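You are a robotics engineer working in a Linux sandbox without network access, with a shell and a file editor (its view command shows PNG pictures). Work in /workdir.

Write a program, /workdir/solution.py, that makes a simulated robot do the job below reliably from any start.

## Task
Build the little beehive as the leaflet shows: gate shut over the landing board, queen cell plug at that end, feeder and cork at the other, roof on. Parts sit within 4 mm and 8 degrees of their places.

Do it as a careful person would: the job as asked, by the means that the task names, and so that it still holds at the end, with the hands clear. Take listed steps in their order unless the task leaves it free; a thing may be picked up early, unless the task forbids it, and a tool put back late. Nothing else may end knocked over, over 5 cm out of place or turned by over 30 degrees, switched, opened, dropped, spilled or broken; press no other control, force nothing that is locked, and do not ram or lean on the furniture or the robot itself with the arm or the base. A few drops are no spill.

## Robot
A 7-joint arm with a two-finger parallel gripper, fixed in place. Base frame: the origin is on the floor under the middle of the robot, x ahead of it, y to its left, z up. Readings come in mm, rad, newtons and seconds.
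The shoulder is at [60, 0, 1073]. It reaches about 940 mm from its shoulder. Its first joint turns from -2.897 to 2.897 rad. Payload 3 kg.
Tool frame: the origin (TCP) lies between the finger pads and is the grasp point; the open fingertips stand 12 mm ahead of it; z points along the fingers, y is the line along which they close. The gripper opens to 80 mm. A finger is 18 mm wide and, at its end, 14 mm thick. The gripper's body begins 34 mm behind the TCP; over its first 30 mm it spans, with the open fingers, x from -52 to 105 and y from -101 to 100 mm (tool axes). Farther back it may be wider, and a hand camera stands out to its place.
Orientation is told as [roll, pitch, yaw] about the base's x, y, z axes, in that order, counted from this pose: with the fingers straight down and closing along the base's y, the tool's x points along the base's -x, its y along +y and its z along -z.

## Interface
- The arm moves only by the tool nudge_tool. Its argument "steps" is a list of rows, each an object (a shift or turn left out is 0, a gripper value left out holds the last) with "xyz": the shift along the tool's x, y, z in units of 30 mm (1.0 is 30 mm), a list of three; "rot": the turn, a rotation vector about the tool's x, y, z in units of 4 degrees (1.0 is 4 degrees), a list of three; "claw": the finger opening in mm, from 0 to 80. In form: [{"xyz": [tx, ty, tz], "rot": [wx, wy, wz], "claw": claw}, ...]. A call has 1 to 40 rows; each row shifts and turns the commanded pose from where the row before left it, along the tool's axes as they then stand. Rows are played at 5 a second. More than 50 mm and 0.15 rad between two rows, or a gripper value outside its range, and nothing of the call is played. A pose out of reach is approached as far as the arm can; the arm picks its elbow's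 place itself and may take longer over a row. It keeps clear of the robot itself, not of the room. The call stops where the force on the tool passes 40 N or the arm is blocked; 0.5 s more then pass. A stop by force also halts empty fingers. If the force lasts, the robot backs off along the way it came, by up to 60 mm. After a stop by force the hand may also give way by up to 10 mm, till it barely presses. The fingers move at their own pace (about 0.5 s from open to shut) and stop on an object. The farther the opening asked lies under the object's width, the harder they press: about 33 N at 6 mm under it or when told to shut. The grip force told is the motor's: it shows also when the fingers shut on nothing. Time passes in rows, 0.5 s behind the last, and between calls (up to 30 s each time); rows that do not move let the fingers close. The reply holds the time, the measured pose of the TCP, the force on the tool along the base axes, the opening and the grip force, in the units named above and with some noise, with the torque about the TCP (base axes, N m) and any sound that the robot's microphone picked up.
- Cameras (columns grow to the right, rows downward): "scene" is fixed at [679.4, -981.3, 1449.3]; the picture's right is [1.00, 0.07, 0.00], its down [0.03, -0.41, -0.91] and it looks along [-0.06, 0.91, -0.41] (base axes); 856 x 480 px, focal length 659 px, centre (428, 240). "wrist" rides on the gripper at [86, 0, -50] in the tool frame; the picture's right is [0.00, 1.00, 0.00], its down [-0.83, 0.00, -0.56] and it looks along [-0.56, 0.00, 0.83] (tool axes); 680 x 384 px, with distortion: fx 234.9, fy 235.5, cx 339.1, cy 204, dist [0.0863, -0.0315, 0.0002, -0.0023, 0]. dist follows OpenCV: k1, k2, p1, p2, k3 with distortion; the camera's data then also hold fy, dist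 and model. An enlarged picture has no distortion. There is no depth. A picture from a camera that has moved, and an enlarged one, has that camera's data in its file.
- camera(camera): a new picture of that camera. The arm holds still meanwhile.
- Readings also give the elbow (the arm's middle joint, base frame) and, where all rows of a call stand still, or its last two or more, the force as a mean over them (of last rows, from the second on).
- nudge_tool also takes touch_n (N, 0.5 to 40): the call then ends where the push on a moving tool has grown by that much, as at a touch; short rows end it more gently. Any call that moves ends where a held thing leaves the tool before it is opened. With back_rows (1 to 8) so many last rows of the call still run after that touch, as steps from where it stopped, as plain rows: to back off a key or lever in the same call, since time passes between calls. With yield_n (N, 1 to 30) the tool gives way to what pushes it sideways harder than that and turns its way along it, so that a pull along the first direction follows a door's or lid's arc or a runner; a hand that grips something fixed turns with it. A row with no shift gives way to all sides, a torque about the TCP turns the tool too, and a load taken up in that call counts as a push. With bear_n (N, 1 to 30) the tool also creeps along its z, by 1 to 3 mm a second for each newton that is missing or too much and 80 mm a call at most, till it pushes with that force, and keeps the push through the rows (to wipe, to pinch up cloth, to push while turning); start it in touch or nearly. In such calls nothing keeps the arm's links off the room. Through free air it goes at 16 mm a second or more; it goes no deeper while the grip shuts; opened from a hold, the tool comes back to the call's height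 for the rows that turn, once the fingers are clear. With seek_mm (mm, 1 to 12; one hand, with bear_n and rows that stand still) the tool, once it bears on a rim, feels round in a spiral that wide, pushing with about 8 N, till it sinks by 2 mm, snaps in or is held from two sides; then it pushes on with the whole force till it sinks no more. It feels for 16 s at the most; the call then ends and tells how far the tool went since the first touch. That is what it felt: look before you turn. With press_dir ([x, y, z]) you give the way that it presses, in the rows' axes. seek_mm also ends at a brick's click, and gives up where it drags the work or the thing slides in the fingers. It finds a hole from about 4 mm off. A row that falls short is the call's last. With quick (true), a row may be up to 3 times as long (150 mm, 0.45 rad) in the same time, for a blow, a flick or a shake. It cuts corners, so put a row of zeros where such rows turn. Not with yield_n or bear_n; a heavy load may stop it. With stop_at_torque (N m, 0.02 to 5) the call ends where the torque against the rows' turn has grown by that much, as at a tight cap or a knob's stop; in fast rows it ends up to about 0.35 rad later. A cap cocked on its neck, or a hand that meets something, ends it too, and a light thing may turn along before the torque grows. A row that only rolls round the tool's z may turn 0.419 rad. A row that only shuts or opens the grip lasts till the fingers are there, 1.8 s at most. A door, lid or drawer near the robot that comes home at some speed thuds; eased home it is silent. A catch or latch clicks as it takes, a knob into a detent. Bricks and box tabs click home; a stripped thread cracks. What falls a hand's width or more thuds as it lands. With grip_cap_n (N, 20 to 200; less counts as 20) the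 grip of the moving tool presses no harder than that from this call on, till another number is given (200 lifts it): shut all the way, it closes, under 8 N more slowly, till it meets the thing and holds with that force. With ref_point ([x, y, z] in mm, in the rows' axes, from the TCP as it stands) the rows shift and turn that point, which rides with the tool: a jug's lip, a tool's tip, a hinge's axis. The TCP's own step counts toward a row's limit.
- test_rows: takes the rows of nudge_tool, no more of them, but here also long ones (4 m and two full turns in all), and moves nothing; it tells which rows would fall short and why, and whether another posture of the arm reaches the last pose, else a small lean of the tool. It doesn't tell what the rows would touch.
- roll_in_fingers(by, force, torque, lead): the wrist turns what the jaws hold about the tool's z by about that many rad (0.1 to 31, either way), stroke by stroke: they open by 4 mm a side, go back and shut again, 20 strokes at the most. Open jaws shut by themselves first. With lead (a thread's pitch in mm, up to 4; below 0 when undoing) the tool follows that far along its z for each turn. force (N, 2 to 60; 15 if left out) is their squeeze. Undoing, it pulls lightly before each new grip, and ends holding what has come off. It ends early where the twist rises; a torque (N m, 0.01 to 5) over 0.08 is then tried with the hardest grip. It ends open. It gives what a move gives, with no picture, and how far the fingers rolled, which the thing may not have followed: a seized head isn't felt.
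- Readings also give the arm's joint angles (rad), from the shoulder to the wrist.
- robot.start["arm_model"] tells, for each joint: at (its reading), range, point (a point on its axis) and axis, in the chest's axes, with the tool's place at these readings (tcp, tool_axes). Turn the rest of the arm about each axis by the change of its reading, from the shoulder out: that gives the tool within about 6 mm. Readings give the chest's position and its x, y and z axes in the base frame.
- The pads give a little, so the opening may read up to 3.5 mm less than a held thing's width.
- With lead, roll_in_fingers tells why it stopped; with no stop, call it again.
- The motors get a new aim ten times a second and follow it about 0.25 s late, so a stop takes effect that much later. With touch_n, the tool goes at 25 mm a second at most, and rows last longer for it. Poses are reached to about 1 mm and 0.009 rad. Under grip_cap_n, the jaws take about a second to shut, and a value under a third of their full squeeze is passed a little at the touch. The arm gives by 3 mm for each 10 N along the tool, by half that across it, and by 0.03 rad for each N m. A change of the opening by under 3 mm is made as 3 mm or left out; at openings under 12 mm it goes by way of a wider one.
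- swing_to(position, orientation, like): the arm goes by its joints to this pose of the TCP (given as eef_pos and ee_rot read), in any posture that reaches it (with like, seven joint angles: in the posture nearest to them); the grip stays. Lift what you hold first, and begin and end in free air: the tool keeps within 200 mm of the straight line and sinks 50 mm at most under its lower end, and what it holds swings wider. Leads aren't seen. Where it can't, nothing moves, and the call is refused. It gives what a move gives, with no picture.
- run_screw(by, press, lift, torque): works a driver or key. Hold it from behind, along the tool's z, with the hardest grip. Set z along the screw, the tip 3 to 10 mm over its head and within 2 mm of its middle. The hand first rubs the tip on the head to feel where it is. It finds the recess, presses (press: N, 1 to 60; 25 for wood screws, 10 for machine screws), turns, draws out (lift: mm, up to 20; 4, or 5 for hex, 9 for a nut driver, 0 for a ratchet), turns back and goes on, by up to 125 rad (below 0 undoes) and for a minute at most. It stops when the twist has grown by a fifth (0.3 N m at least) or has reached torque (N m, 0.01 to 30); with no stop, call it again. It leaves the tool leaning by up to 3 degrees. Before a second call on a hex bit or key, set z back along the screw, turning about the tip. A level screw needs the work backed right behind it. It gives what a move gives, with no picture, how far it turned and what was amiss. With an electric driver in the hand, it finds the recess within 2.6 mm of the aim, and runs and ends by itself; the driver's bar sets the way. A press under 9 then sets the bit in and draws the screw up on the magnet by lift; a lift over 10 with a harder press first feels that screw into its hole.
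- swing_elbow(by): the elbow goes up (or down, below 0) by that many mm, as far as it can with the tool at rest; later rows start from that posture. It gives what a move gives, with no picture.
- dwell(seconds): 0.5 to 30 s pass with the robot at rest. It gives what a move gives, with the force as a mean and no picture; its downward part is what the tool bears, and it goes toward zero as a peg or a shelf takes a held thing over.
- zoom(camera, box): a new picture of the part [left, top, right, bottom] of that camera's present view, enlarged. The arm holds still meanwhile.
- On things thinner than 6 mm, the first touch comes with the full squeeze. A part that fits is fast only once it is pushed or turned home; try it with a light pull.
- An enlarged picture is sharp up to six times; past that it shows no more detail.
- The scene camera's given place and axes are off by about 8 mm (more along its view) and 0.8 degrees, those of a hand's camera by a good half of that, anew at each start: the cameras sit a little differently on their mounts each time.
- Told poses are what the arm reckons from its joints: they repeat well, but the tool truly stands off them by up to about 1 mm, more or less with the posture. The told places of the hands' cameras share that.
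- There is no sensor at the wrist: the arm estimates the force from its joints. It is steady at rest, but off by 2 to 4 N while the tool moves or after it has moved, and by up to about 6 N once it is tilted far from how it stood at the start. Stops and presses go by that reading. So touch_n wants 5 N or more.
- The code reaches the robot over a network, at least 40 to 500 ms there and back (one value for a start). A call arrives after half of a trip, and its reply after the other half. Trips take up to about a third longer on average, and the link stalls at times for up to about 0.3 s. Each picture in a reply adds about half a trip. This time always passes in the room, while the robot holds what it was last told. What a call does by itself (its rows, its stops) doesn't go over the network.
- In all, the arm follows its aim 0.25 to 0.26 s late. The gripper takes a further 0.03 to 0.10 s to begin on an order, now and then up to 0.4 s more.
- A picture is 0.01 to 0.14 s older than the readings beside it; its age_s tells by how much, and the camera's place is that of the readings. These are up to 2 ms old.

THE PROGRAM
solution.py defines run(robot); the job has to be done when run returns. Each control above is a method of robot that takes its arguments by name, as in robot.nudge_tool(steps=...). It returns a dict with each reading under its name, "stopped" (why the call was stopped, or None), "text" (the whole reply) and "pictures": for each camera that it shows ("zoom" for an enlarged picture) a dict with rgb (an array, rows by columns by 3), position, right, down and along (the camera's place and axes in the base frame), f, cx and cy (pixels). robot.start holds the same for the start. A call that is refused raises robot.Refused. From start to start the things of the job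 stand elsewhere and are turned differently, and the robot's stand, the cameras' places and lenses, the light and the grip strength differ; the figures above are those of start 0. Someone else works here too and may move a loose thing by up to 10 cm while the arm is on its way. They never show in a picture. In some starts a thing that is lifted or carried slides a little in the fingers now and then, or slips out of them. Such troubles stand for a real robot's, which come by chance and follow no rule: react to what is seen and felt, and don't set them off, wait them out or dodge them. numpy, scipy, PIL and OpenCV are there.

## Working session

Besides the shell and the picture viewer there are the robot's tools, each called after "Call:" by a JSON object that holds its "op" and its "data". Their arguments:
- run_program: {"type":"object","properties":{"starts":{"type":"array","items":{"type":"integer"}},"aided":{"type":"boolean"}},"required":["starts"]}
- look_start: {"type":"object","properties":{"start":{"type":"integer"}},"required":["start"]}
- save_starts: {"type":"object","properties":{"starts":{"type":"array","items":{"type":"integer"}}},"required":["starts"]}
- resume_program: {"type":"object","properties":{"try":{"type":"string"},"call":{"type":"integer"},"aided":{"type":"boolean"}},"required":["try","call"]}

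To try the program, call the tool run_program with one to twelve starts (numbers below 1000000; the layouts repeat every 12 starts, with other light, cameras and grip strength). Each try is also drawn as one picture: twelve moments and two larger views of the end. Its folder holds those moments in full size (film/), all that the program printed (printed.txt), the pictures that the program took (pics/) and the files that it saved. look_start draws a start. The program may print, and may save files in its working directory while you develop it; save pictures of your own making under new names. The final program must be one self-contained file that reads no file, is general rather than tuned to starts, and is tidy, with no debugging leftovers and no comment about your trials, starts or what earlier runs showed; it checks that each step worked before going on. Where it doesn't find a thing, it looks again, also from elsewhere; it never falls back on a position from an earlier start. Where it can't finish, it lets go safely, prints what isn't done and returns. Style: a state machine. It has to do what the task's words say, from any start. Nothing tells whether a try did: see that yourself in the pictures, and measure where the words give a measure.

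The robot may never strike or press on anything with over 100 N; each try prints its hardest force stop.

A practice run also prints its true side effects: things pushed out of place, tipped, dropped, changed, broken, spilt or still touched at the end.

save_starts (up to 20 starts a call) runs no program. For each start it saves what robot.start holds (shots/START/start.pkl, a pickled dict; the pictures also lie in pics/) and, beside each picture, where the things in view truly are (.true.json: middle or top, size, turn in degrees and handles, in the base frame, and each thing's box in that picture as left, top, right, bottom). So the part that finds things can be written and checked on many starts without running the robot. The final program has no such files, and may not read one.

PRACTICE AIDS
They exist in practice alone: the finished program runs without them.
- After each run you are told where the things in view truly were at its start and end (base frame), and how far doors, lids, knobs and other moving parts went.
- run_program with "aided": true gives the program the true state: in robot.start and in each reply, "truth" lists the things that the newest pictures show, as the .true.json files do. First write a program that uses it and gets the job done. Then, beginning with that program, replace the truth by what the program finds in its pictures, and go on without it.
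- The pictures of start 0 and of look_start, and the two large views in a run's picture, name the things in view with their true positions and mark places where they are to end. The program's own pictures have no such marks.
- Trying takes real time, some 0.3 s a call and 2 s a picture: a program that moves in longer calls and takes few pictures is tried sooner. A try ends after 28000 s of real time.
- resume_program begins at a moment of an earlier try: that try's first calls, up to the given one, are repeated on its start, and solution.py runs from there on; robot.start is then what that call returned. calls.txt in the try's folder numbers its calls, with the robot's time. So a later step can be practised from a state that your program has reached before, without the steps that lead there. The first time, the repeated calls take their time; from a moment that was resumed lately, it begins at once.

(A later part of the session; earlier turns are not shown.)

```bash
cd /workdir; cat src/70_plan.py
```

```text
# ---------------------------------------------------------------- grips and places


@dataclasses.dataclass(eq=False)
class Hold:
    """A way to grip a part: the tool's pose in the part's frame, before and after the fingers shut."""
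    pose: np.ndarray
    width: float
    opening: float
    cost: float = 0.0
    approach: np.ndarray = None

    def __post_init__(self):
        if self.approach is None:
            self.approach = self.pose


def pinches(point, width, opening, yaws=(0, 180), tilt=0, cost=0.0):
    """Grips from above that close along y, or along x for a yaw of 90; the hand leans by the tilt."""
    lean = turn("z", yaws[0]) @ turn("y", tilt) @ turn("z", -yaws[0])
    return [Hold(shift(*point) @ lean @ turn("z", yaw) @ DOWN, width, opening, cost) for yaw in yaws]


def lowest_corner(tilt):
    """How far the fingers' lowest corner lies from the TCP when the hand leans: towards the lean, and down."""
    sin, cos = np.sin(np.radians(abs(tilt))), np.cos(np.radians(tilt))
    return 9 * cos - FINGERTIP * sin, FINGERTIP * cos + 9 * sin


def top_holds(top, depth, width, opening, tilts=(0, -15, 15, -30, 30), offsets=(0,), cost=0.0):
    """Grips on the top edge of an upright part, whose lowest corner is the depth below it."""
    holds = []
    for tilt, offset in itertools.product(tilts, offsets):
        point = offset, 0, top - depth + lowest_corner(tilt)[1]
        holds += pinches(point, width, opening, tilt=tilt, cost=cost + abs(tilt) / 8 + abs(offset) / 12)
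    return holds


def tipping_holds():
    """Grips for a feeder beyond upright reach: the far finger tips it into the leaning hand."""
    holds = []
    for hold, side, (tip, lean) in itertools.product(top_holds(83.8, 22, 20, 80, (0, -15, 15), (0, -30, 30)), SIGNS,
                                                     ((8, 10), (13, 18), (14, 23), (14, 28))):
        tipped = shift(y=9.7 * side) @ turn("x", -tip * side) @ shift(y=-9.7 * side) @ shift(*hold.pose[:3, 3])
        approach = tipped @ turn("x", (tip - lean) * side) @ shift(*-hold.pose[:3, 3]) @ hold.pose
        holds.append(Hold(hold.pose, 20, 80, hold.cost + 4 + lean / 4, approach))
    return holds


def corner_holds(length, height, width):
    """Grips on the faces at a plate's corners, by which it is turned a quarter round in its own plane."""
    holds = []
    for side, end, tilt in itertools.product(SIGNS, SIGNS, (30, 45, 60)):
        point = side * (length / 2 - 9), 0, height / 2 + end * (height / 2 - 9)
        holds += pinches(point, width, width + 16, tilt=side * (90 - end * tilt), cost=8)
    return holds


def ear_holds(length, width):
    """Grips across an ear of a part that lies on its face, by which it is moved or stood on its other end."""
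    holds = []
    for side, face, lean in itertools.product(SIGNS, SIGNS, (4, 18, 30, 45, 58)):
        ahead, depth = lowest_corner(lean)
        point = side * (length / 2 + 2 + 18 * np.cos(np.radians(lean)) - ahead), 0, depth + 1.8 - width / 2
        holds += [Hold(shift(z=80) @ turn("x", 90 * face) @ hold.pose, 8, 22, 8)
                  for hold in pinches(point, 8, 22, tilt=side * lean)]
    return holds


def bar_holds():
    """Grips across the side bar of a frame that lies or leans, by which it is stood upright."""
    holds = []
    for side, face, lean in itertools.product(SIGNS, SIGNS, (30, 45, 58)):
        holds += pinches((52 * side, face * (2.7 + lowest_corner(lean)[1]), 60), 6, 20, ACROSS, face * (90 - lean), 10)
    return holds


def lying_holds(spot, width, leans, reach):
    """Grips that close along x on a lying wall, whose edge is at the spot's x axis; the fingers reach past that edge."""
    holds = []
    for lean in leans:
        sin, cos = np.sin(np.radians(lean)), np.cos(np.radians(lean))
        foremost = 9 * cos + FINGERTIP * sin - max(0, 18 * sin - 9.3) * cos / max(sin, 0.1)
        holds += pinches((0, foremost - reach, lowest_corner(lean)[1] - 3.9), width, width + 10, ACROSS, lean, 8)
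    return [dataclasses.replace(hold, pose=spot @ hold.pose, approach=None) for hold in holds]


def notch_holds():
    """Grips between a side wall's end and a notch, which a finger's corner enters aslant."""
    return [hold for face, side in itertools.product((0, 180), SIGNS) for hold in lying_holds(
        turn("z", face) @ shift(20.9 * side, 0, 99.8) @ turn("x", 90) @ turn("z", -22 * side) @ shift(24.1 * side),
        48.2, (0, 18, 34, 40), 3)]


def doorway_holds():
    """Grips between the entrance wall's end and its doorway, and across its rails."""
    holds = [hold for face, side in itertools.product((0, 180), SIGNS) for hold in lying_holds(
        turn("z", face) @ shift(34.7 * side) @ turn("y", 180) @ turn("x", 90), 43.5, (0, 18, 35, 45, 55), 11)]
    return holds + lying_holds(shift(0, -10.8, 55.7) @ turn("x", 90), 52, (0, 18, 35, 45, 55), 20)


def gate_holds():
    """Grips on the knob; across the top, clear of the wall behind the rails; and others for moving it aside."""
    holds = pinches((0, -7.5, 93.5), 20, 36, cost=6)
    for tilt, point in ((0, (-13.2, 88)), (9, (-13.2, 89)), (-15, (-13.5, 88)), (-30, (-15, 87)), (-45, (-19.5, 79)),
                        (-55, (-19.5, 79))):
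        holds += pinches((0, *point), 16, 34, ACROSS, tilt, abs(tilt) / 15)
    for tilt in (32, 39, 46, 51):
        ahead, depth = lowest_corner(tilt)
        holds += pinches((0, -3 - ahead, 83 - 5.5 / np.tan(np.radians(tilt)) + depth), 36, 52, ACROSS, tilt)
    for along, lean in itertools.product((68, 45, 20), (-30, -15, 0, 15, 30, 45)):
        lift = max(2, (1.8 + lowest_corner(lean)[1] - apply(STANCES["gate"], [0, 0, along])[2]) / STANCES["gate"][2, 1])
        holds += pinches((0, lift, along), 36, 52, ACROSS, 77.5 + lean, 1 + lift / 5)
    holds += pinches((0, 3, 10), 36, 52, ACROSS, 100)
    for (yaws, width), lean in itertools.product(((ACROSS, 16), ((0, 180), 20)), (0, -15, 15, -30, 30)):
        knob_up = pinches((0, 0, 4.3 + lowest_corner(lean)[1]), width, width + 16, yaws, lean, 8)
        holds += [Hold(shift(z=78) @ turn("x", 90) @ hold.pose, width, width + 16, 8) for hold in knob_up]
    return holds


ACROSS, ALL_ROUND = (90, 270), tuple(range(0, 360, 30))


def peg_holds(width):
    """Grips on a peg's head: from above as it stands; aslant as it lies, to stand it up; or just to move it aside."""
    holds = pinches((0, 0, 15), width, width + 14, ALL_ROUND)
    for tilt in (41, 47, 53):
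        stem_hidden, stem_in_view = pinches((0, 6.8, 14), width, width + 14, ACROSS, tilt)
        holds += [stem_in_view, dataclasses.replace(stem_hidden, cost=2)]
    holds += [Hold(turn("z", yaw) @ hold.pose, width, width + 14, hold.cost + 4)
              for hold in top_holds(14, 11.5, width, width, (20, 35)) for yaw in ALL_ROUND]
    holds += pinches((0, 2, -2), width, width + 14, ACROSS, 135, 8)
    for skew, lean in itertools.product((0, -14, 14, -28, 28), (0, 20, 40)):
        ahead, depth = lowest_corner(lean)
        lying = turn("x", -90) @ shift(y=-7) @ turn("z", skew)
        holds += [Hold(lying @ hold.pose, width + abs(skew) / 12, width + 16, 3 + abs(skew) / 7 + lean / 20)
                  for hold in pinches((0, -ahead if lean else 0, depth - 8), width, width, ACROSS, lean)]
    return holds


def odd_holds(part, table):
    """Yields grips that close level on any spot of a part, however it lies, where friction will hold it."""
    shape, random = part.shape, np.random.default_rng(0)
    points = apply(part.pose, np.vstack([shape.skin, shape.points, shape.points]))
    normals = np.vstack([shape.normals, shape.first, shape.second]) @ part.pose[:3, :3].T
    for yaw, lean in itertools.product(np.arange(0, 360, 7.5), (0, -15, 15, -30, 30, -45, 45)):
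        for x, y, z in apply(part.pose, random.permutation(shape.points)[:30]):
            height = max(z + 7, table + lowest_corner(lean)[1] + 1.5)
            tool = shift(x, y, height) @ turn("z", yaw) @ turn("y", lean) @ DOWN
            local = apply(inv(tool), points)
            between = ((local > (-9, -62, -6)) & (local < (9, 62, FINGERTIP - 2))).all(1)
            if not between.any():
                continue
            local, facing = local[between], normals[between] @ tool[:3, 1]
            low, high = local[:, 1].min(), local[:, 1].max()
            left = local[(local[:, 1] < low + 1) & (facing < -0.8)]
            right = local[(local[:, 1] > high - 1) & (facing > 0.8)]
            if 4 < high - low < 62 and min(len(left), len(right)) > 1:
                skew = np.linalg.norm((left[:, None] - right)[..., ::2], axis=2).min() / (high - low)
                lever = np.linalg.norm((part.middle - tool[:3, 3])[:2])
                shallow = max(left[:, 2].min(), right[:, 2].min(), 3) - 3
                if skew < 0.7:
                    yield Hold(inv(part.pose) @ tool @ shift(y=(low + high) / 2), high - low, high - low + 12,
                               6 * skew + lever / 15 + shallow)


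HOLDS = {
    "side": (top_holds(99.8, 14, 11, 30) + top_holds(99.8, 10, 11, 30, (0,), cost=4) + corner_holds(129, 99.8, 11)
             + notch_holds()),
    "entrance": top_holds(127.9, 28, 11, 30) + corner_holds(113, 127.9, 11) + doorway_holds(),
    "blue": top_holds(127.9, 28, 11, 30) + corner_holds(113, 127.9, 11),
    "gate": gate_holds(),
    "frame": top_holds(83.8, 12, 14, 30) + corner_holds(110, 83.8, 14) + ear_holds(110, 14) + bar_holds(),
    "feeder": (top_holds(83.8, 13, 20, 40, offsets=(0, -25, 25)) + tipping_holds()
               + corner_holds(99.4, 83.8, 20) + ear_holds(99.4, 19.4)),
    "cover": top_holds(15.8, 10.8, 57, 67, (0, -15, 15), (0, -25, 25, -45, 45)),
    "plug": peg_holds(20) + [Hold(turn("x", -90) @ hold.pose, 42, 56, 8) for hold in pinches((0, 7, 4.5), 42, 56)],
    "cork": peg_holds(21),
    "roof": top_holds(52, 20.5, 16, 40, (0, -12, 12)),
}
POST_HOLDS = [hold for a in SIGNS for b in SIGNS for hold in pinches((74 * a, 74.2 * b, POST_TOP - 4), 30, 44)]
GATE_SHELVES = [("cover", (0, 0, 16), (80, 100)), *[("roof", (0, 54 * a, 28), (65, 90, 115)) for a in SIGNS],
                *[("roof", (64 * a, 0, 28), (0,)) for a in SIGNS]]
PLATE_SHELVES = [("wall rack", (0, y, 18), range(0, 180, 30)) for y in (35, 105, 180)]
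PRESS_SPOTS = [(0, 0, 0)] + [(31 * a, 0, 21 * b) for a in SIGNS for b in SIGNS]
SYMMETRY = {"entrance": (0,), "gate": (0,), "plug": ALL_ROUND, "cork": ALL_ROUND}


@dataclasses.dataclass(eq=False)
class Berth:
    """Where a part is let go: a pose on its anchor, or in the room if there is none.

    The part is lined up by sight at each of the stops, which are heights over that pose, to within the
    tolerance.  It then goes down until it rests, or is let go there in the air if it is to drop.
    Above the last stop it may come in at a slant along its y axis.  Where it catches, it is tried
    again at the offsets of the search.  Once it is let go, it settles by the sway.
    """
    anchor: Body
    place: np.ndarray
    stops: tuple
    tolerance: tuple = (0.45, 0.45)
    drop: bool = False
    opening: float = 10.0
    room: float = 1.5
    force: float = 6.0
    seated: float = 4.5
    slant: float = 0.0
    search: tuple = ()
    sway: np.ndarray = dataclasses.field(default_factory=shift)
    price: float = 0.0

    @property
    def pose(self):
        return self.anchor.pose @ self.place if self.anchor else self.place

    def over(self, height):
        return raised(self.pose, height) @ shift(y=self.slant * max(0, height - self.stops[-1]))

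    def turns(self, yaws):
        return [dataclasses.replace(self, place=self.place @ turn("z", yaw), slant=self.slant * np.cos(np.radians(yaw)))
                for yaw in yaws]


def standoff(tool, distance=70):
    """A pose on the hand's way down to the tool pose."""
    return shift(*distance * unit(UP - tool[:3, 2])) @ tool


def draggable(body):
    """Whether the body lies so that fingertips pressed on its top can draw it over the table."""
    if body.kind in ("roof", "cover"):
        return body.pose[2, 2] > 0.9
    return body.kind in HOLDS and abs(body.pose[2, 1]) > 0.9


class Planner:
    """Chooses grips that suit both where a part is and where it is to go."""

    def __init__(self, scene):
        self.scene, self.arm = scene, scene.arm
        self.uneven, self.mishaps = [], collections.Counter()

    def strain(self, tool):
        """How awkward the pose is for the arm; infinite if it is out of reach."""
        if tool[2, 2] > -0.4:
            return np.inf
        spare, cramp, roll = self.arm.leeway(tool)
        if spare < 4 or cramp < 0 or roll < 4:
            return np.inf
        return 12 / spare + 15 / (cramp + 4) + 15 / roll + (angle_between(tool[:3, 2], -UP) / 45) ** 2

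    def pick_cost(self, part, pose, hold):
        tool = pose @ hold.approach
        cost = self.strain(tool) + hold.cost + 2 * self.mishaps[hold]
        if cost == np.inf or self.strain(standoff(tool)) == np.inf:
            return np.inf
        hand = hand_shape(round(hold.opening))
        if apply(tool, hand.points)[:, 2].min() < self.scene.table + 0.8:
            return np.inf
        room = 25
        for distance in (0, 15, 40, 70):
            room = self.scene.room_for(hand, standoff(tool, distance), [part], room)
            if room < 2 or separation(hand, standoff(tool, distance), part.shape, pose, 2) < 1:
                return np.inf
        return cost + 8 / room if self.scene.room_for_forearm(tool, [part]) > 5 else np.inf

    def place_cost(self, part, berth, hold):
        tool = berth.pose @ hold.pose
        cost = self.strain(tool) + self.strain(raised(tool, berth.stops[0]))
        if cost == np.inf:
            return np.inf
        hand = hand_shape(round(hold.width + berth.opening))
        if apply(tool, hand.points)[:, 2].min() < self.scene.table + 0.8:
            return np.inf
        room = self.scene.room_for(hand, tool, [part])
        if room < berth.room or self.scene.room_for_forearm(tool, [part]) < 5:
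            return np.inf
        return cost + 8 / max(room, 3) + berth.price

    def playable(self, pick, place):
        """Whether the robot itself agrees that it can make the moves."""
        way = [self.arm.aim]
        for tool in (pick, place):
            high = self.arm.within_reach(raised(tool, 120), 6)
            way += self.arm.arc(way[-1], high) + [tool, high]
        return self.arm.can_follow(way[1:])

    def even(self, place):
        """Whether no part has failed to come to rest near the place."""
        return all(apart(place, spot)[0] > 90 for spot in self.uneven)

    def stages(self, part):
        """Free places where the part can be set down to be gripped anew: in a slot, on a flat thing or on the table."""
        scene, pose = self.scene, self.arm.aim @ part.pose if part.held else part.pose
        if part.kind == "gate" and pose[2, 1] < -0.5:
            for slot in filter(self.even, itertools.chain(*map(gate_slots, scene.every("wall rack")))):
                place = slot @ shift(y=-2.8) @ laid("gate", "x", -17)
< truncated lines 299-305 >
...= "entrance" and pose[2, 2] > -0.9)
        foot_up = part.kind == "gate" and (pose[2, 1] < -0.5 or pose[2, 1] > 0.5 and pose[2, 2] < 0.1)
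        if foot_up or part.kind in ON_END and abs(pose[2, 1]) > 0.5:
            stances += [laid(part.kind, "x", 90 * np.sign(pose[2, 1]))]
        stances = [shift(*-apply(stance, part.shape.middle)[:2]) @ stance for stance in stances]
        places = [body.pose @ shift(*spot) @ turn("z", yaw + 180 * half) for kind, spot, yaws in shelves
                  for body in scene.every(kind) for yaw in yaws for half in (0, 1)]
        places += [shift(*spot) @ turn("z", yaw) for spot in scene.free_spots(pose[:3, 3], 26, 52) for yaw in ALL_ROUND]
        for place, stance in itertools.product(places, stances):
            usable = self.even(place) and self.arm.polar(place)[1] < 790
            if usable and scene.room_for(part.shape, raised(place @ stance, 10), [part], 9) > 7:
                on_knob = part.kind == "gate" and stance[2, 1] > 0.999
                yield Berth(None, place @ stance, (25,), tolerance=(1.5, 1.5), opening=14, room=1.2, force=5,
                            sway=GATE_OFF_KNOB if on_knob else shift())

    def direct(self, part, picks, berths):
        """The ways from the picks straight to the berths, the best first."""
        ways = [(cost + self.place_cost(part, berth, hold), hold, berth) for hold, cost in picks for berth in berths]
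        return sorted((way for way in ways if way[0] < np.inf), key=lambda way: way[0])

    def staged(self, part, picks, berths, depth=4):
        """The ways from the picks to stages from where the berths, or else such stages, can be served."""
        onward = {}
        steady = [(hold, 0) for hold in HOLDS[part.kind] if hold.approach is hold.pose]
        for cost, hold, _ in self.direct(part, steady, berths):
            onward.setdefault(hold, cost)
        ways, useful = [], {}
        for stage in self.stages(part) if picks else ():
            costs = [cost + self.pick_cost(part, stage.pose @ stage.sway, hold) for hold, cost in onward.items()]
            stage.price = min(costs, default=np.inf)
            if stage.price < np.inf:
                useful.setdefault(tuple(stage.pose[2, :3].round(1)), []).append(stage)
                ways += self.direct(part, picks[:12], [stage])[:1]
            if len(ways) >= 12:
                break
        if useful and not ways and depth > 1:
            best = [stage for alike in useful.values() for stage in sorted(alike, key=lambda stage: stage.price)[:12]]
            return self.staged(part, picks, best, depth - 1)
        return sorted(ways, key=lambda way: way[0])

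    def picks(self, part, holds):
        """The holds by which the part can be taken as it lies, each with its cost, the best first."""
        picks = [(hold, self.pick_cost(part, part.pose, hold)) for hold in holds]
        return sorted((pick for pick in picks if pick[1] < np.inf), key=lambda pick: pick[1])

    def first_playable(self, part, ways):
        return next(((hold, berth) for _, hold, berth in ways[:6]
                     if self.playable(part.pose @ hold.approach, berth.pose @ hold.pose)), None)

    def route(self, part, berths):
        """The grip and the berth or stage for the part's next move, or None."""
        picks = self.picks(part, HOLDS[part.kind])
        steady = [(hold, cost) for hold, cost in picks if hold.approach is hold.pose]
        way = self.first_playable(part, self.direct(part, steady, berths))
        if way or not picks or part.kind == "roof":
            return way
        return self.first_playable(part, self.staged(part, picks, berths))

    def rescue(self, part):
        """Any grip that lifts an awkwardly lying part out, and bare table to drop it on in a handier way; or None."""
        scene, usual, choices = self.scene, STANCES[part.kind], []
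        picks = self.picks(part, odd_holds(part, scene.table))
        for (hold, cost), lean in itertools.product(picks, (0, -25, 25, -45, 45)):
            tilted = turn("y", lean) @ DOWN @ inv(hold.pose)
            amiss = np.linalg.norm((tilted - usual)[2, 2 if part.kind in PEGS else 0:3])
            foot = apply(tilted, part.shape.points)[:, 2].min()
            fall = max(0, foot + 2 - apply(turn("y", lean) @ DOWN, hand_shape(80).points)[:, 2].min())
            if fall < 15:
                tilted = shift(*-apply(tilted, part.shape.middle)[:2], fall - foot) @ tilted
                choices.append((cost + 12 * amiss + abs(lean) / 30 + fall / 5, hold, tilted))
        spots = [spot for spot in scene.free_spots(scene.middle, 30, 120)
                 if 500 < np.hypot(*(spot - self.arm.shoulder)[:2]) < 750
                 and np.linalg.norm((spot - part.middle)[:2]) > 50]
        for cost, hold, tilted in sorted(choices, key=lambda choice: choice[0])[:40]:
            places = [shift(*spot) @ turn("z", yaw) @ tilted for spot in spots[:8] for yaw in ALL_ROUND]
            rooms = [scene.room_for(part.shape, place, [part], 40) for place in places]
            berths = [Berth(None, place, (30,), (3, 3), drop=True, force=5, seated=20, price=-room / 4)
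                      for place, room in zip(places, rooms) if room > 8 and self.even(place)]
            way = self.first_playable(part, self.direct(part, [(hold, cost)], berths)[:2])
            if way:
                return way
        return None

    def way_out(self, tool):
        """The level shift, mostly none, that takes the gripped part out from under things before it is lifted."""
        def room(offset):
            steps = [offset / 2 + 2 * UP] + [offset + height * UP for height in (2, 8, 16, 25, 35)]
            return min(self.scene.room_for(shape, pose, limit=0) for step in steps
                       for shape, pose in self.scene.carried(shift(*step) @ tool))

        offsets = [np.zeros(3)] + [length * turn("z", yaw)[:3, 0] for length in (15, 30) for yaw in range(0, 360, 30)]
        if room(offsets[0]) > -2.5:
            return offsets[0]
        return max(offsets, key=lambda offset: room(offset) - np.linalg.norm(offset) / 15)

    def refuge(self, part, width, home):
        """Where the held part can be set down as it is now gripped: where it came from or on a stage; else None."""
        hold = Hold(inv(part.pose), width, width)
        return next((berth for berth in itertools.chain([home], self.stages(part))
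                     if self.even(berth.pose) and self.place_cost(part, berth, hold) < np.inf), None)

    def room_to_slide(self, part, offset):
        """The room round the part if it is shifted so; none if that is away from the robot or off the kit's area."""
        scene, middle = self.scene, part.middle + offset
        farthest = max(np.hypot(*(part.middle - self.arm.shoulder)[:2]) + 6, 760)
        if np.hypot(*(middle - self.arm.shoulder)[:2]) > farthest:
            return -np.inf
        if scene.depth_in_kit(middle) < min(scene.depth_in_kit(part.middle) - 1, -30):
            return -np.inf
        return scene.room_for(part.shape, shift(*offset) @ part.pose, [part, *part.riders], 8)

    def slides(self, part, berths, step=10.0):
        """First strokes of free ways over the table to where the part can be gripped, the best first; a peg rolls."""
        axes, holds = step * levelled(part.pose)[:3, :2], HOLDS[part.kind]
        room = functools.lru_cache(None)(lambda cell: self.room_to_slide(part, axes @ cell))
        if part.kind in ("roof", "cover"):
            holds = {hold for _, hold, _ in self.direct(part, [(hold, 0) for hold in holds], berths)}

        def first_stroke(path):
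            least = min(map(room, path)) - 1
            return axes @ next(cell for cell in path[::-1] if cell == path[1] or all(
                room(tuple(spot)) > least for spot in np.linspace((0, 0), cell, 12)))

        queue, seen, found = [(0.0, [(0, 0)])], set(), []
        while queue and queue[0][0] < min([450] + [25 * total for total, _ in found]):
            length, path = heapq.heappop(queue)
            if path[-1] in seen:
                continue
            seen.add(path[-1])
            cost = min([self.pick_cost(part, shift(*axes @ path[-1]) @ part.pose, hold) for hold in holds] + [np.inf])
            if cost < np.inf and length:
                found.append((cost + length / 25, path))
            for move in itertools.product((-1, 0, 1), (0,) if part.kind in PEGS else (-1, 0, 1)):
                cell = path[-1][0] + move[0], path[-1][1] + move[1]
                if cell not in seen and room(cell) > min(room((0, 0)), 0) - 1:
                    heapq.heappush(queue, (length + step * np.hypot(*move) + 3 * (8 - room(cell)), path + [cell]))
        return [first_stroke(path) for _, path in sorted(found)[:6]]

    def dragging(self, part, stroke, off_middle):
        """The part, where the shut fingertips are to press on its top and how far to draw it from there; or None."""
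        upward = part.shape.normals @ part.pose[2, :3]
        upward = upward > upward.max() - 0.05
        levels = np.round((part.shape.skin * part.shape.normals).sum(1), 1)
        level = max(set(levels[upward]), key=lambda value: (levels[upward] == value).sum() + value)
        spots = apply(part.pose, part.shape.skin[upward & (levels == level)])
        middle = spots.mean(0) + part.pose[:3, :3] @ off_middle
        inward = unit((self.arm.shoulder - part.middle) * (1, 1, 0))
        if part.kind in PEGS:
            middle = apply(part.pose, 7 * UP) + 10 * UP - 6 * unit(stroke)
        spans = ((spots - middle) @ inward).max(), ((spots - middle) @ unit(stroke)).max()
        leans = [(lean, 0) for lean in range(0, 50, 5)] + list(itertools.product((8, 15, 28), range(30, 360, 30)))
        corners = np.array([(9 * a, 14.4 * b, FINGERTIP) for a in SIGNS for b in SIGNS])
        options = []
        for ahead in spans[0] - np.array([50, 30, 18, 8, 2]) if part.kind == "roof" else (0,):
            point = middle + ahead * inward
            way = unit(stroke) * min(np.linalg.norm(stroke) * 1.15, max(16 if ahead else 32, 1.6 * (spans[1] - ahead)))
            for (lean, side), roll in itertools.product(leans, range(-90, 181, 15)):
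                tool = turn("z", heading(-inward) + side) @ turn("y", -lean) @ turn("z", roll - side) @ DOWN
                tips = apply(tool, corners)
                edge = tips[tips[:, 2] < (np.sort(tips[:, 2])[1] + 0.1 if part.kind in PEGS else tips[:, 2].min() + 1)]
                if part.kind in PEGS and np.ptp(edge @ unit(stroke)) < 20:
                    continue
                tool = shift(*point - (*edge.mean(0)[:2], edge[:, 2].min())) @ tool
                strain = max(self.strain(tool), self.strain(shift(*way) @ tool), self.strain(standoff(tool, 40)))
                cost = strain + abs(roll) / 400 + lean / 15 + ahead / 40 + 30 / np.linalg.norm(way)
                options.append((cost, tool, way))
        for cost, tool, way in sorted(options, key=lambda option: option[0]):
            if cost == np.inf:
                break
            poses = tool, shift(*way) @ tool, standoff(tool, 40)
            clear = part.kind in PEGS or separation(hand_shape(0), raised(tool, 10), part.shape, part.pose, 6) > 5
            if clear and all(self.scene.room_for(hand_shape(0), pose, [part], 5) > 4 for pose in poses):
                return part, tool, way
        return None

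    def pulls(self, part, berths):
        """Yields bodies to drag, each with a stroke: the part, to move or topple it, then neighbours in the way."""
        scene = self.scene
        if draggable(part):
            yield from ((part, stroke) for stroke in self.slides(part, berths))
        elif part.kind == "gate" and abs(part.pose[2, 0]) > 0.4:
            strokes = [30 * side * unit(part.pose[:3, 1] * (1, 1, 0)) for side in (-1, 1)]
            yield from ((part, stroke)
                        for stroke in strokes if min(self.room_to_slide(part, stroke * k) for k in (0.4, 0.8)) > 0)
        neighbours = [body for body in scene.besides(part, *scene.one("hive").riders)
                      if draggable(body) and separation(part.shape, part.pose, body.shape, body.pose, 60) < 60]
        for body in sorted(neighbours, key=lambda body: -body.shape.radius):
            scene.bodies.remove(body)
            helps = self.route(part, berths) or (draggable(part) and self.slides(part, berths))
            scene.bodies.append(body)
            if not helps:
                continue
            strokes = [length * turn("z", yaw)[:3, 0] for length in (55, 30) for yaw in range(0, 360, 20)]
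            least = min(self.room_to_slide(body, np.zeros(3)), 3) - 1
            gains = [(separation(part.shape, part.pose, body.shape, shift(*stroke) @ body.pose, 120), k)
                     for k, stroke in enumerate(strokes)
                     if all(self.room_to_slide(body, stroke * share) > least for share in (0.25, 0.5, 0.75, 1))]
            now = separation(part.shape, part.pose, body.shape, body.pose, 120)
            yield from ((body, strokes[k]) for gap, k in sorted(gains, reverse=True)[:4] if gap > now + 8)

    def pull(self, part, berths):
        """The first of those drags that the hand can make, or None."""
        drags = (self.dragging(body, stroke, spot) for body, stroke in self.pulls(part, berths)
                 for spot in (PRESS_SPOTS if body.kind in ("frame", "feeder") else PRESS_SPOTS[:1]))
        return next(filter(None, drags), None)

    def servable(self, part, berths):
        """Whether the hand, with a usual grip on the part, can get to one of the berths."""
        return any(self.place_cost(part, berth, hold) < np.inf for hold in HOLDS[part.kind] if hold.cost < 4
                   for berth in berths)

    def haul(self, suits):
        """A grip on a post of the hive and the shortest free stroke after which the hive stands as suits; or None."""
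        hive = self.scene.one("hive")
        start, least = hive.pose, min(self.room_to_slide(hive, np.zeros(3)), 3) - 1
        best_place = self.arm.from_polar([self.scene.bearing, 600, self.scene.table, 0, 0, 0])[:3, 3]

        def suits_after(stroke):
            hive.put(shift(*stroke) @ start)
            verdict = suits()
            hive.put(start)
            return verdict

        for length in (25, 35, 45, 60, 80, 100):
            strokes = [length * turn("z", yaw)[:3, 0] for yaw in range(0, 360, 15)]
            for stroke in sorted(strokes, key=lambda stroke: np.linalg.norm(start[:3, 3] + stroke - best_place)):
                if all(self.room_to_slide(hive, stroke * share) > least for share in (0.25, 0.5, 0.75, 1)):
                    if suits_after(stroke) and suits_after(stroke - 12 * unit(stroke)):
                        for hold, _ in self.picks(hive, POST_HOLDS):
                            if self.strain(shift(*stroke) @ start @ hold.pose) < np.inf:
                                return hold, stroke
        return None
```

```bash
cd /workdir; sed -n 295,310p src/70_plan.py; cat dev/sim.py; cat dev/dry.py; cat dev/topple.py; cat mk; cat dryall
```

```text
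        scene, pose = self.scene, self.arm.aim @ part.pose if part.held else part.pose
        if part.kind == "gate" and pose[2, 1] < -0.5:
            for slot in filter(self.even, itertools.chain(*map(gate_slots, scene.every("wall rack")))):
                place = slot @ shift(y=-2.8) @ laid("gate", "x", -17)
                yield Berth(None, place, (30,), (3, 2), force=5, seated=9, sway=inv(place) @ slot @ GATE_IN_SLOT,
                            search=tuple(shift(y=y) for y in (4, -4, 8, -8)))
        stances, shelves = [STANCES[part.kind]], GATE_SHELVES if part.kind == "gate" else []
        if part.kind in ON_END and pose[2, 2] < 0.9:
            shelves = PLATE_SHELVES
            stances += [laid(part.kind, "y", ON_END[part.kind] * side) for side in SIGNS]
            stances += [laid(part.kind, "y", 180)] * (part.kind == "entrance" and pose[2, 2] > -0.9)
        foot_up = part.kind == "gate" and (pose[2, 1] < -0.5 or pose[2, 1] > 0.5 and pose[2, 2] < 0.1)
        if foot_up or part.kind in ON_END and abs(pose[2, 1]) > 0.5:
            stances += [laid(part.kind, "x", 90 * np.sign(pose[2, 1]))]
        stances = [shift(*-apply(stance, part.shape.middle)[:2]) @ stance for stance in stances]
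        places = [body.pose @ shift(*spot) @ turn("z", yaw + 180 * half) for kind, spot, yaws in shelves
# dev: offline planner harness:  exec(open('dev/sim.py').read()); b=offline('runs/x/ck150.pkl')
import sys,glob,os,pickle,time; sys.path.insert(0,'/workdir/dev')
from mont import mont
os.chdir('/tmp')
for _f in sorted(glob.glob('/workdir/src/*.py'))+['/workdir/dev/devtail.py']: exec(compile(open(_f).read(),_f,'exec'))
DEV={}
def log(*a): print(*a)
class Fake:
    class Refused(Exception): pass
    def __init__(s):
        s.start=pickle.load(open('/workdir/shots/0/start.pkl','rb'))
    def dwell(s,**k): return {k:v for k,v in s.start.items() if k not in('pictures',)}
    def test_rows(s,**k): return {}
def offline(path): return restore(Fake(),os.path.join('/workdir',path))
def why(b,part,berths):
    P=b.planner
    for h in HOLDS[part.kind]:
        tool=part.pose@h.approach;hand=hand_shape(round(h.opening))
        print(six(h.approach).round(),'pick %.1f'%P.pick_cost(part,part.pose,h),'strain %.1f'%P.strain(tool),'low %.1f'%(apply(tool,hand.points)[:,2].min()-b.scene.table),'room %.1f'%b.scene.room_for(hand,tool,[part]),
          'self %.1f'%min(separation(hand,standoff(tool,d),part.shape,part.pose,9) for d in (0,15,40)),'place',np.round([P.place_cost(part,x,h) for x in berths[:4]],1),b.arm.polar(tool).round(1))
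def topview(b,extra=(),k=0.9,size=(760,900)):
    R=turn('z',-heading(b.hive.middle-b.arm.shoulder));im=np.full((size[0],size[1],3),255,'u1')
    def px(p): q=apply(R,np.atleast_2d(p)-b.arm.shoulder);return np.c_[size[1]/2-q[:,1]*k,size[0]-(q[:,0]-280)*k].astype(np.int32)
    for shape,pose,col,name in [(x.shape,x.pose,(0,0,0) if x.kind!='rack' else (180,180,180),x.kind) for x in b.scene.bodies]+list(extra):
        for so in shape.solids:
            c=apply(pose,[(x,y,z) for x,y in so.outline for z in(so.bottom,so.top)]);cv2.polylines(im,[cv2.convexHull(px(c))],True,col,1)
    cv2.polylines(im,[px(np.c_[b.scene.ground[:,0],np.zeros(len(b.scene.ground))])],True,(0,200,0),1)
    return im
exec(open('/workdir/dev/sim.py').read())
b=offline(sys.argv[1])
for st in STEPS:
    if st.name in b.built: continue
    loose=[x for x in b.scene.every(st.kind) if x not in b.built.values()]
    if not loose: print(st.name,'MISSING');break
    b.step=st;b.part=min(loose,key=b.effort)
    for it in range(8):
        B=b.berths();t0=time.time();r=b.planner.route(b.part,B)
        if not r:
            d=b.planner.pull(b.part,B)
            if not d: print(st.name,'NO DRAG',b.part.middle);break
            print(st.name,'%.1fs drag'%(time.time()-t0),d[0].kind,d[2].round(),b.arm.polar(d[1]).round(1));d[0].pose=shift(*d[2]*.8)@d[0].pose;continue
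        h,be=r;t=be.pose@h.pose
        if st.kind not in('side','blue','entrance','frame') or h.cost: print(st.name,'%.1fs'%(time.time()-t0),be.anchor and be.anchor.kind,'hold',HOLDS[st.kind].index(h),'cost %.1f %.1f'%(b.planner.pick_cost(b.part,b.part.pose,h),b.planner.place_cost(b.part,be,h)),b.arm.polar(b.part.pose@h.approach).round(1)[[1,3,4,5]],b.arm.polar(t).round(1)[[1,3,4,5]])
        if st.kind in('gate','plug','cork'):
            sc=b.scene;tool=raised(b.part.pose@h.pose,35);b.part.pose=inv(h.pose);b.part.held=True;b.arm.gap=h.width;t0=time.time()
            goal=b.arm.within_reach(sc.lifted(be.over(be.stops[0])@h.pose,CRUISE-6),4) if be.anchor else be.over(be.stops[0])@h.pose
            way=sc.way_to(goal,tool);ps=[tool]+divide(tool,way,20)
            print('   way %.1fs'%(time.time()-t0),' '.join('%d/%d'%(sc.depth_in_kit(apply(p@b.part.pose,b.part.shape.middle)),sc.lowest(p)) for p in ps[::3]+ps[-1:]));b.part.held=False;b.arm.gap=80
        b.part.pose=be.pose@be.sway
        if be.anchor and be.anchor.kind!='stand': break
    a,p=b.seat(st);b.part.pose=a.pose@p;b.built[st.name]=b.part;b.hive.riders.append(b.part)
# dev: stand the wall on the rack (or the table) and knock it over, then let the normal recovery run
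_carry=Builder.carry
def carry(self):
    if self.step.name not in DROPS: return _carry(self)
    DROPS.remove(self.step.name)
    sc,arm,part=self.scene,self.arm,self.part
    rack=sc.one('wall rack').pose
    for _ in range(400):
        if DEV.get('table'):
            spots=[s for s in sc.free_spots(sc.middle,40,120) if 520<np.hypot(*(s-arm.shoulder)[:2])<740]
            foot=shift(*spots[RNG.integers(len(spots))])@turn('z',RNG.uniform(0,360))
        else:
            way=RNG.choice(DEV.get('ways',(1,1,-1)))
            y=RNG.uniform(*{('side',1):(84,100),('side',-1):(152,180),('entrance',1):(30,50),('entrance',-1):(165,205),('blue',1):(15,50),('blue',-1):(150,200)}[part.kind,way])
            foot=rack@shift(RNG.uniform(-15,15),y,18)@turn('z',RNG.uniform(-20,20)+(0 if way>0 else 180))
        place=foot@turn('z',RNG.choice((0,180)))
        tool=place@inv(part.pose);fallen=foot@shift(0,6,15)@turn('x',-90)
        if self.planner.strain(tool)<9 and sc.room_for(part.shape,fallen,[part])>2 and all(sc.room_for(hand_shape(40),p,[part])>4 for p in (tool,shift(*foot[:3,1]*30)@tool)): break
    else: log('NO PLACE');return _carry(self)
    sc.travel(raised(tool,25));arm.feel(raised(tool,-3),5,25);arm.fingers(40)
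    arm.move(shift(*foot[:3,1]*32)@arm.aim,speed=40);arm.move(raised(arm.aim,90));arm.fingers(0)
    log('TOPPLED',self.step.name,six(inv(rack)@foot))
    part.pose=inv(arm.pose)@tool@part.pose
    raise Setback('injected')
Builder.carry=carry
_run=run
def run(robot):
    global DROPS,RNG
    RNG=np.random.default_rng(int(robot.start['pictures']['wrist']['rgb'].sum())+DEV.get('seed',0))
    DROPS={str(RNG.choice(n.split('|'))) for n in DEV['drops']};log(DROPS)
    _run(robot)
#!/bin/sh
# ./mk "dict(steps=4,setbacks=1,ck='/workdir/runs/x/ck33.pkl')"
cd /workdir; (cat src/*.py dev/devtail.py; echo "DEV=${1:-dict()}") > solution.py; python3 -m py_compile solution.py && wc -l solution.py
#!/bin/sh
cd /workdir; export OMP_NUM_THREADS=1
(for n in 00 02 04 06 08 10; do python3 dev/dry.py dev/L2/ck10$n.pkl > /tmp/dry$n.txt 2>&1; done) &
for n in 01 03 05 07 09 11; do python3 dev/dry.py dev/L2/ck10$n.pkl > /tmp/dry$n.txt 2>&1; done; wait
for n in 00 01 02 03 04 05 06 07 08 09 10 11; do printf "$n:$(grep -c . /tmp/dry$n.txt) $(grep -E 'NO DRAG|MISSING|Error' /tmp/dry$n.txt) $(tail -1 /tmp/dry$n.txt | cut -c1-4) | "; done
```

```bash
cd /workdir; cat src/20_parts.py
```

```text
# ---------------------------------------------------------------- the kit

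SIGNS = (1, -1)
RACKS = {"wall rack": {"blue": (0,), "side": (69.8, 139.9)}, "frame rack": {"frame": (-65, 0, 65)}}
WALLS, PEGS = ("side", "blue", "entrance"), ("plug", "cork")
RACKED, SMALL = (*WALLS, "frame"), ("stand", *PEGS)
FLOOR_TOP, POST_TOP, BLOCK_TOP = 24.0, 152.0, 30.0


def hive_shape():
    solids = [box(162, 178.2, (14, FLOOR_TOP)), box(100, (-119, -89.3), (16, FLOOR_TOP), "yellow")]
    post = [((57.3, 81), (65.3, 89.1)), ((72.3, 81), (59.3, 65.3)),
            ((51.3, 59.75), (59.3, 67.8)), ((51.3, 57.3), (80.3, 89.1))]
    for a, b, (x, y) in itertools.product(SIGNS, SIGNS, post):
        solids.append(box(np.multiply(x, a), np.multiply(y, b), (FLOOR_TOP, POST_TOP)))
    return Shape(solids, "pine")


def side_shape():
    ends = [-64.45] + [y + side for y in (-45, -15, 15, 45) for side in (-5.9, 5.9)] + [64.45]
    teeth = [box(ends[k:k + 2], 10.8, (90, 99.8)) for k in range(0, 10, 2)]
    return Shape([box(128.9, 10.8, (0, 90))] + teeth, "green")


def entrance_shape():
    solids = [box(112.9, 10.8, (14, 127.9))]
    for a in SIGNS:
        solids += [box((13 * a, 56.45 * a), 10.8, (0, 14)),
                   box((18.8 * a, 26 * a), (-11.9, -5.4), (0, 55.7), "metal"),
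                   box((13 * a, 26 * a), (-14.6, -11.9), (0, 55.7), "metal")]
    return Shape(solids, "yellow", spacing=2)


def frame_shape():
    bars = [box((49 * a, 55 * a), 14, (0, 75)) for a in SIGNS]
    return Shape(bars + [box(110, 13.9, (75, 83.8)), box(142, 9.8, (76, 83.8)),
                         box(98, 14, (0, 6)), box(98, 3, (6, 75), "wax")], "pine")


def feeder_shape():
    solids = [box(95, 15, (0, 2))]
    for a in SIGNS:
        solids += [box(99.4, (7.5 * a, 9.7 * a), (0, 83.8)), box((47.5 * a, 49.7 * a), 15, (0, 83.8)),
                   box((49.7 * a, 70.9 * a), 9.8, (76, 83.8))]
    return Shape(solids, "red")


def cover_shape():
    lips = [box((72.6 * a, 80.6 * a), 57.1, (0, 8)) for a in SIGNS]
    return Shape(lips + [box(161.2, 57.1, (8, 15.8))], "oak", [disc(12, (8, 15.8))])


def roof_shape():
    solids = [box(181, 197, (24, 27.8), "metal"), box(167, 183, (21, 24)), box(69.6, 15.6, (27.8, 52), "teak")]
    for a in SIGNS:
        solids += [box((83.5 * a, 90.5 * a), 197, (0, 24)), box(167, (91.5 * a, 98.5 * a), (0, 24))]
    return Shape(solids, "rust", spacing=3)


def stand_shape():
    screws = [disc(6.3, (0, 21.5), x=15 * a, y=9 * b) for a in SIGNS for b in SIGNS]
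    return Shape([box(50, (3.3 * a, 15 * a), (0, 21.5)) for a in SIGNS], "pine", screws, spacing=2)


def block_shape():
    holes = [disc(12.5, (0, 29.8), x=30 * a) for a in SIGNS]
    screws = [disc(6.3, (0, 29.8), x=52 * a, y=10.8 * a) for a in SIGNS]
    return Shape([box(120, 36, (0, 29.8))], "pine", holes + screws)


def rack_shape(width, ends):
    return Shape([box(width, ends[k:k + 2], (0, 18)) for k in range(0, len(ends), 2)], "pine", spacing=4)


SHAPES = {
    "hive": hive_shape(),
    "side": side_shape(),
    "entrance": entrance_shape(),
    "blue": Shape([box(112.9, 10.8, (0, 127.9))], "blue"),
    "gate": Shape([box(35.9, 5, (0, 89.8)), box(15.8, (-17.6, -2.5), (68, 87.7), "teak")], "metal", spacing=1.5),
    "frame": frame_shape(),
    "feeder": feeder_shape(),
    "cover": cover_shape(),
    "plug": Shape(turned([(20, 0), (20, 12), (17.8, 14)]) + turned([(10, -10), (11, -8), (11, 0)])
                  + turned([(4, -28), (8, -23), (8.6, -10)], "cell"), "amber", spacing=1.5),
    "cork": Shape(turned([(20.2, 0), (21, 10), (18, 14)]) + turned([(9.2, -8), (11, -5.5), (11, 0)]), "cork",
                  spacing=1.5),
    "roof": roof_shape(),
    "stand": stand_shape(),
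    "block": block_shape(),
    "wall rack": rack_shape(109, (-18.4, -6.5, 6.5, 63.3, 76.3, 133.2, 146.6, 214, 245, 256.4)),
    "frame rack": rack_shape(99, (-152, -140.4, -118.8, -73, -56.9, -8.1, 8.1, 56.9, 73.3, 84.7)),
    "leaflet": Shape([box(420, 2, (0, 306))], "metal", spacing=5),
    "easel": Shape([box(470, (-2, 22), (0, 330))], "metal", spacing=6),
}


def laid(kind, axis="x", degrees=0, spin=0):
    """The pose of a thing that is spun and tipped over like this and rests on the plane z = 0."""
    pose = turn(axis, degrees) @ turn("z", spin)
    return raised(pose, -apply(pose, SHAPES[kind].points)[:, 2].min())


# How things stand on the table, and how else they may come to rest, the more usual ways first.
STANCES = {kind: np.eye(4) for kind in SHAPES}
STANCES.update(gate=laid("gate", "x", 77.5), plug=laid("plug", "x", 90), cork=laid("cork", "x", 90),
               leaflet=laid("leaflet", "x", -30))
RESTS = {kind: [stance] for kind, stance in STANCES.items()}
RESTS["gate"] += [laid("gate", "x", 100), laid("gate", "x", -90), np.eye(4),
                  *(laid("gate", "x", 90, 57 * a) for a in SIGNS)]
RESTS["plug"] += [laid("plug", "x", angle) for angle in (76.3, 180)]
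RESTS["cork"] += [laid("cork", "x", angle) for angle in (0, 55, 180)]
GATE_OFF_KNOB = shift(0, -17.6, 68) @ turn("x", -12.5) @ shift(0, 17.6, -68)
GATE_IN_SLOT = shift(y=-4.9) @ turn("x", -28.5)
USUAL_RESTS = {"gate": 4, "wall rack": 0, "frame rack": 0}
ON_END = {"side": 90, "entrance": 90, "blue": 90, "frame": 78.1, "feeder": 74.4}
LEANS = {"gate": 3, "plug": 0.3, "cork": 0.3, "leaflet": 1, "side": 0.5, "entrance": 0.5, "blue": 0.5, "frame": 0.5}


def finger_solids(gap, margin=0.0):
    steps = ((0, 14.4, -6, 12, 18), (8, 18, -10, -6, 19), (10, 20.2, -14, -10, 19), (11, 22.3, -18, -14, 20),
             (11, 25.5, -34, -18, 22))
    return [box(width + 2 * margin, np.multiply((gap / 2 + inner - margin, gap / 2 + outer + margin), a),
                (back - margin, front + margin))
            for a in SIGNS for inner, outer, back, front, width in steps]


@functools.lru_cache(None)
def hand_shape(gap):
    """The gripper in the tool frame, with its camera and the wrist behind it."""
    solids = [box(38, 202, (-64, -34)), box(58, 204, (-115, -64)), box((-53, -29), 26, (-81, -43)),
              box((70, 106), 26, (-84, -49)), box((28, 70), 12, (-100, -68)), disc(104, (-260, -115))]
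    return Shape(solids + finger_solids(gap), spacing=4)


@functools.lru_cache(None)
def blind_shape(gap):
    """What the gripper hides from its own camera."""
    return Shape([box(42, 204, (-64, -32))] + finger_solids(gap, 1.5), spacing=20)
```

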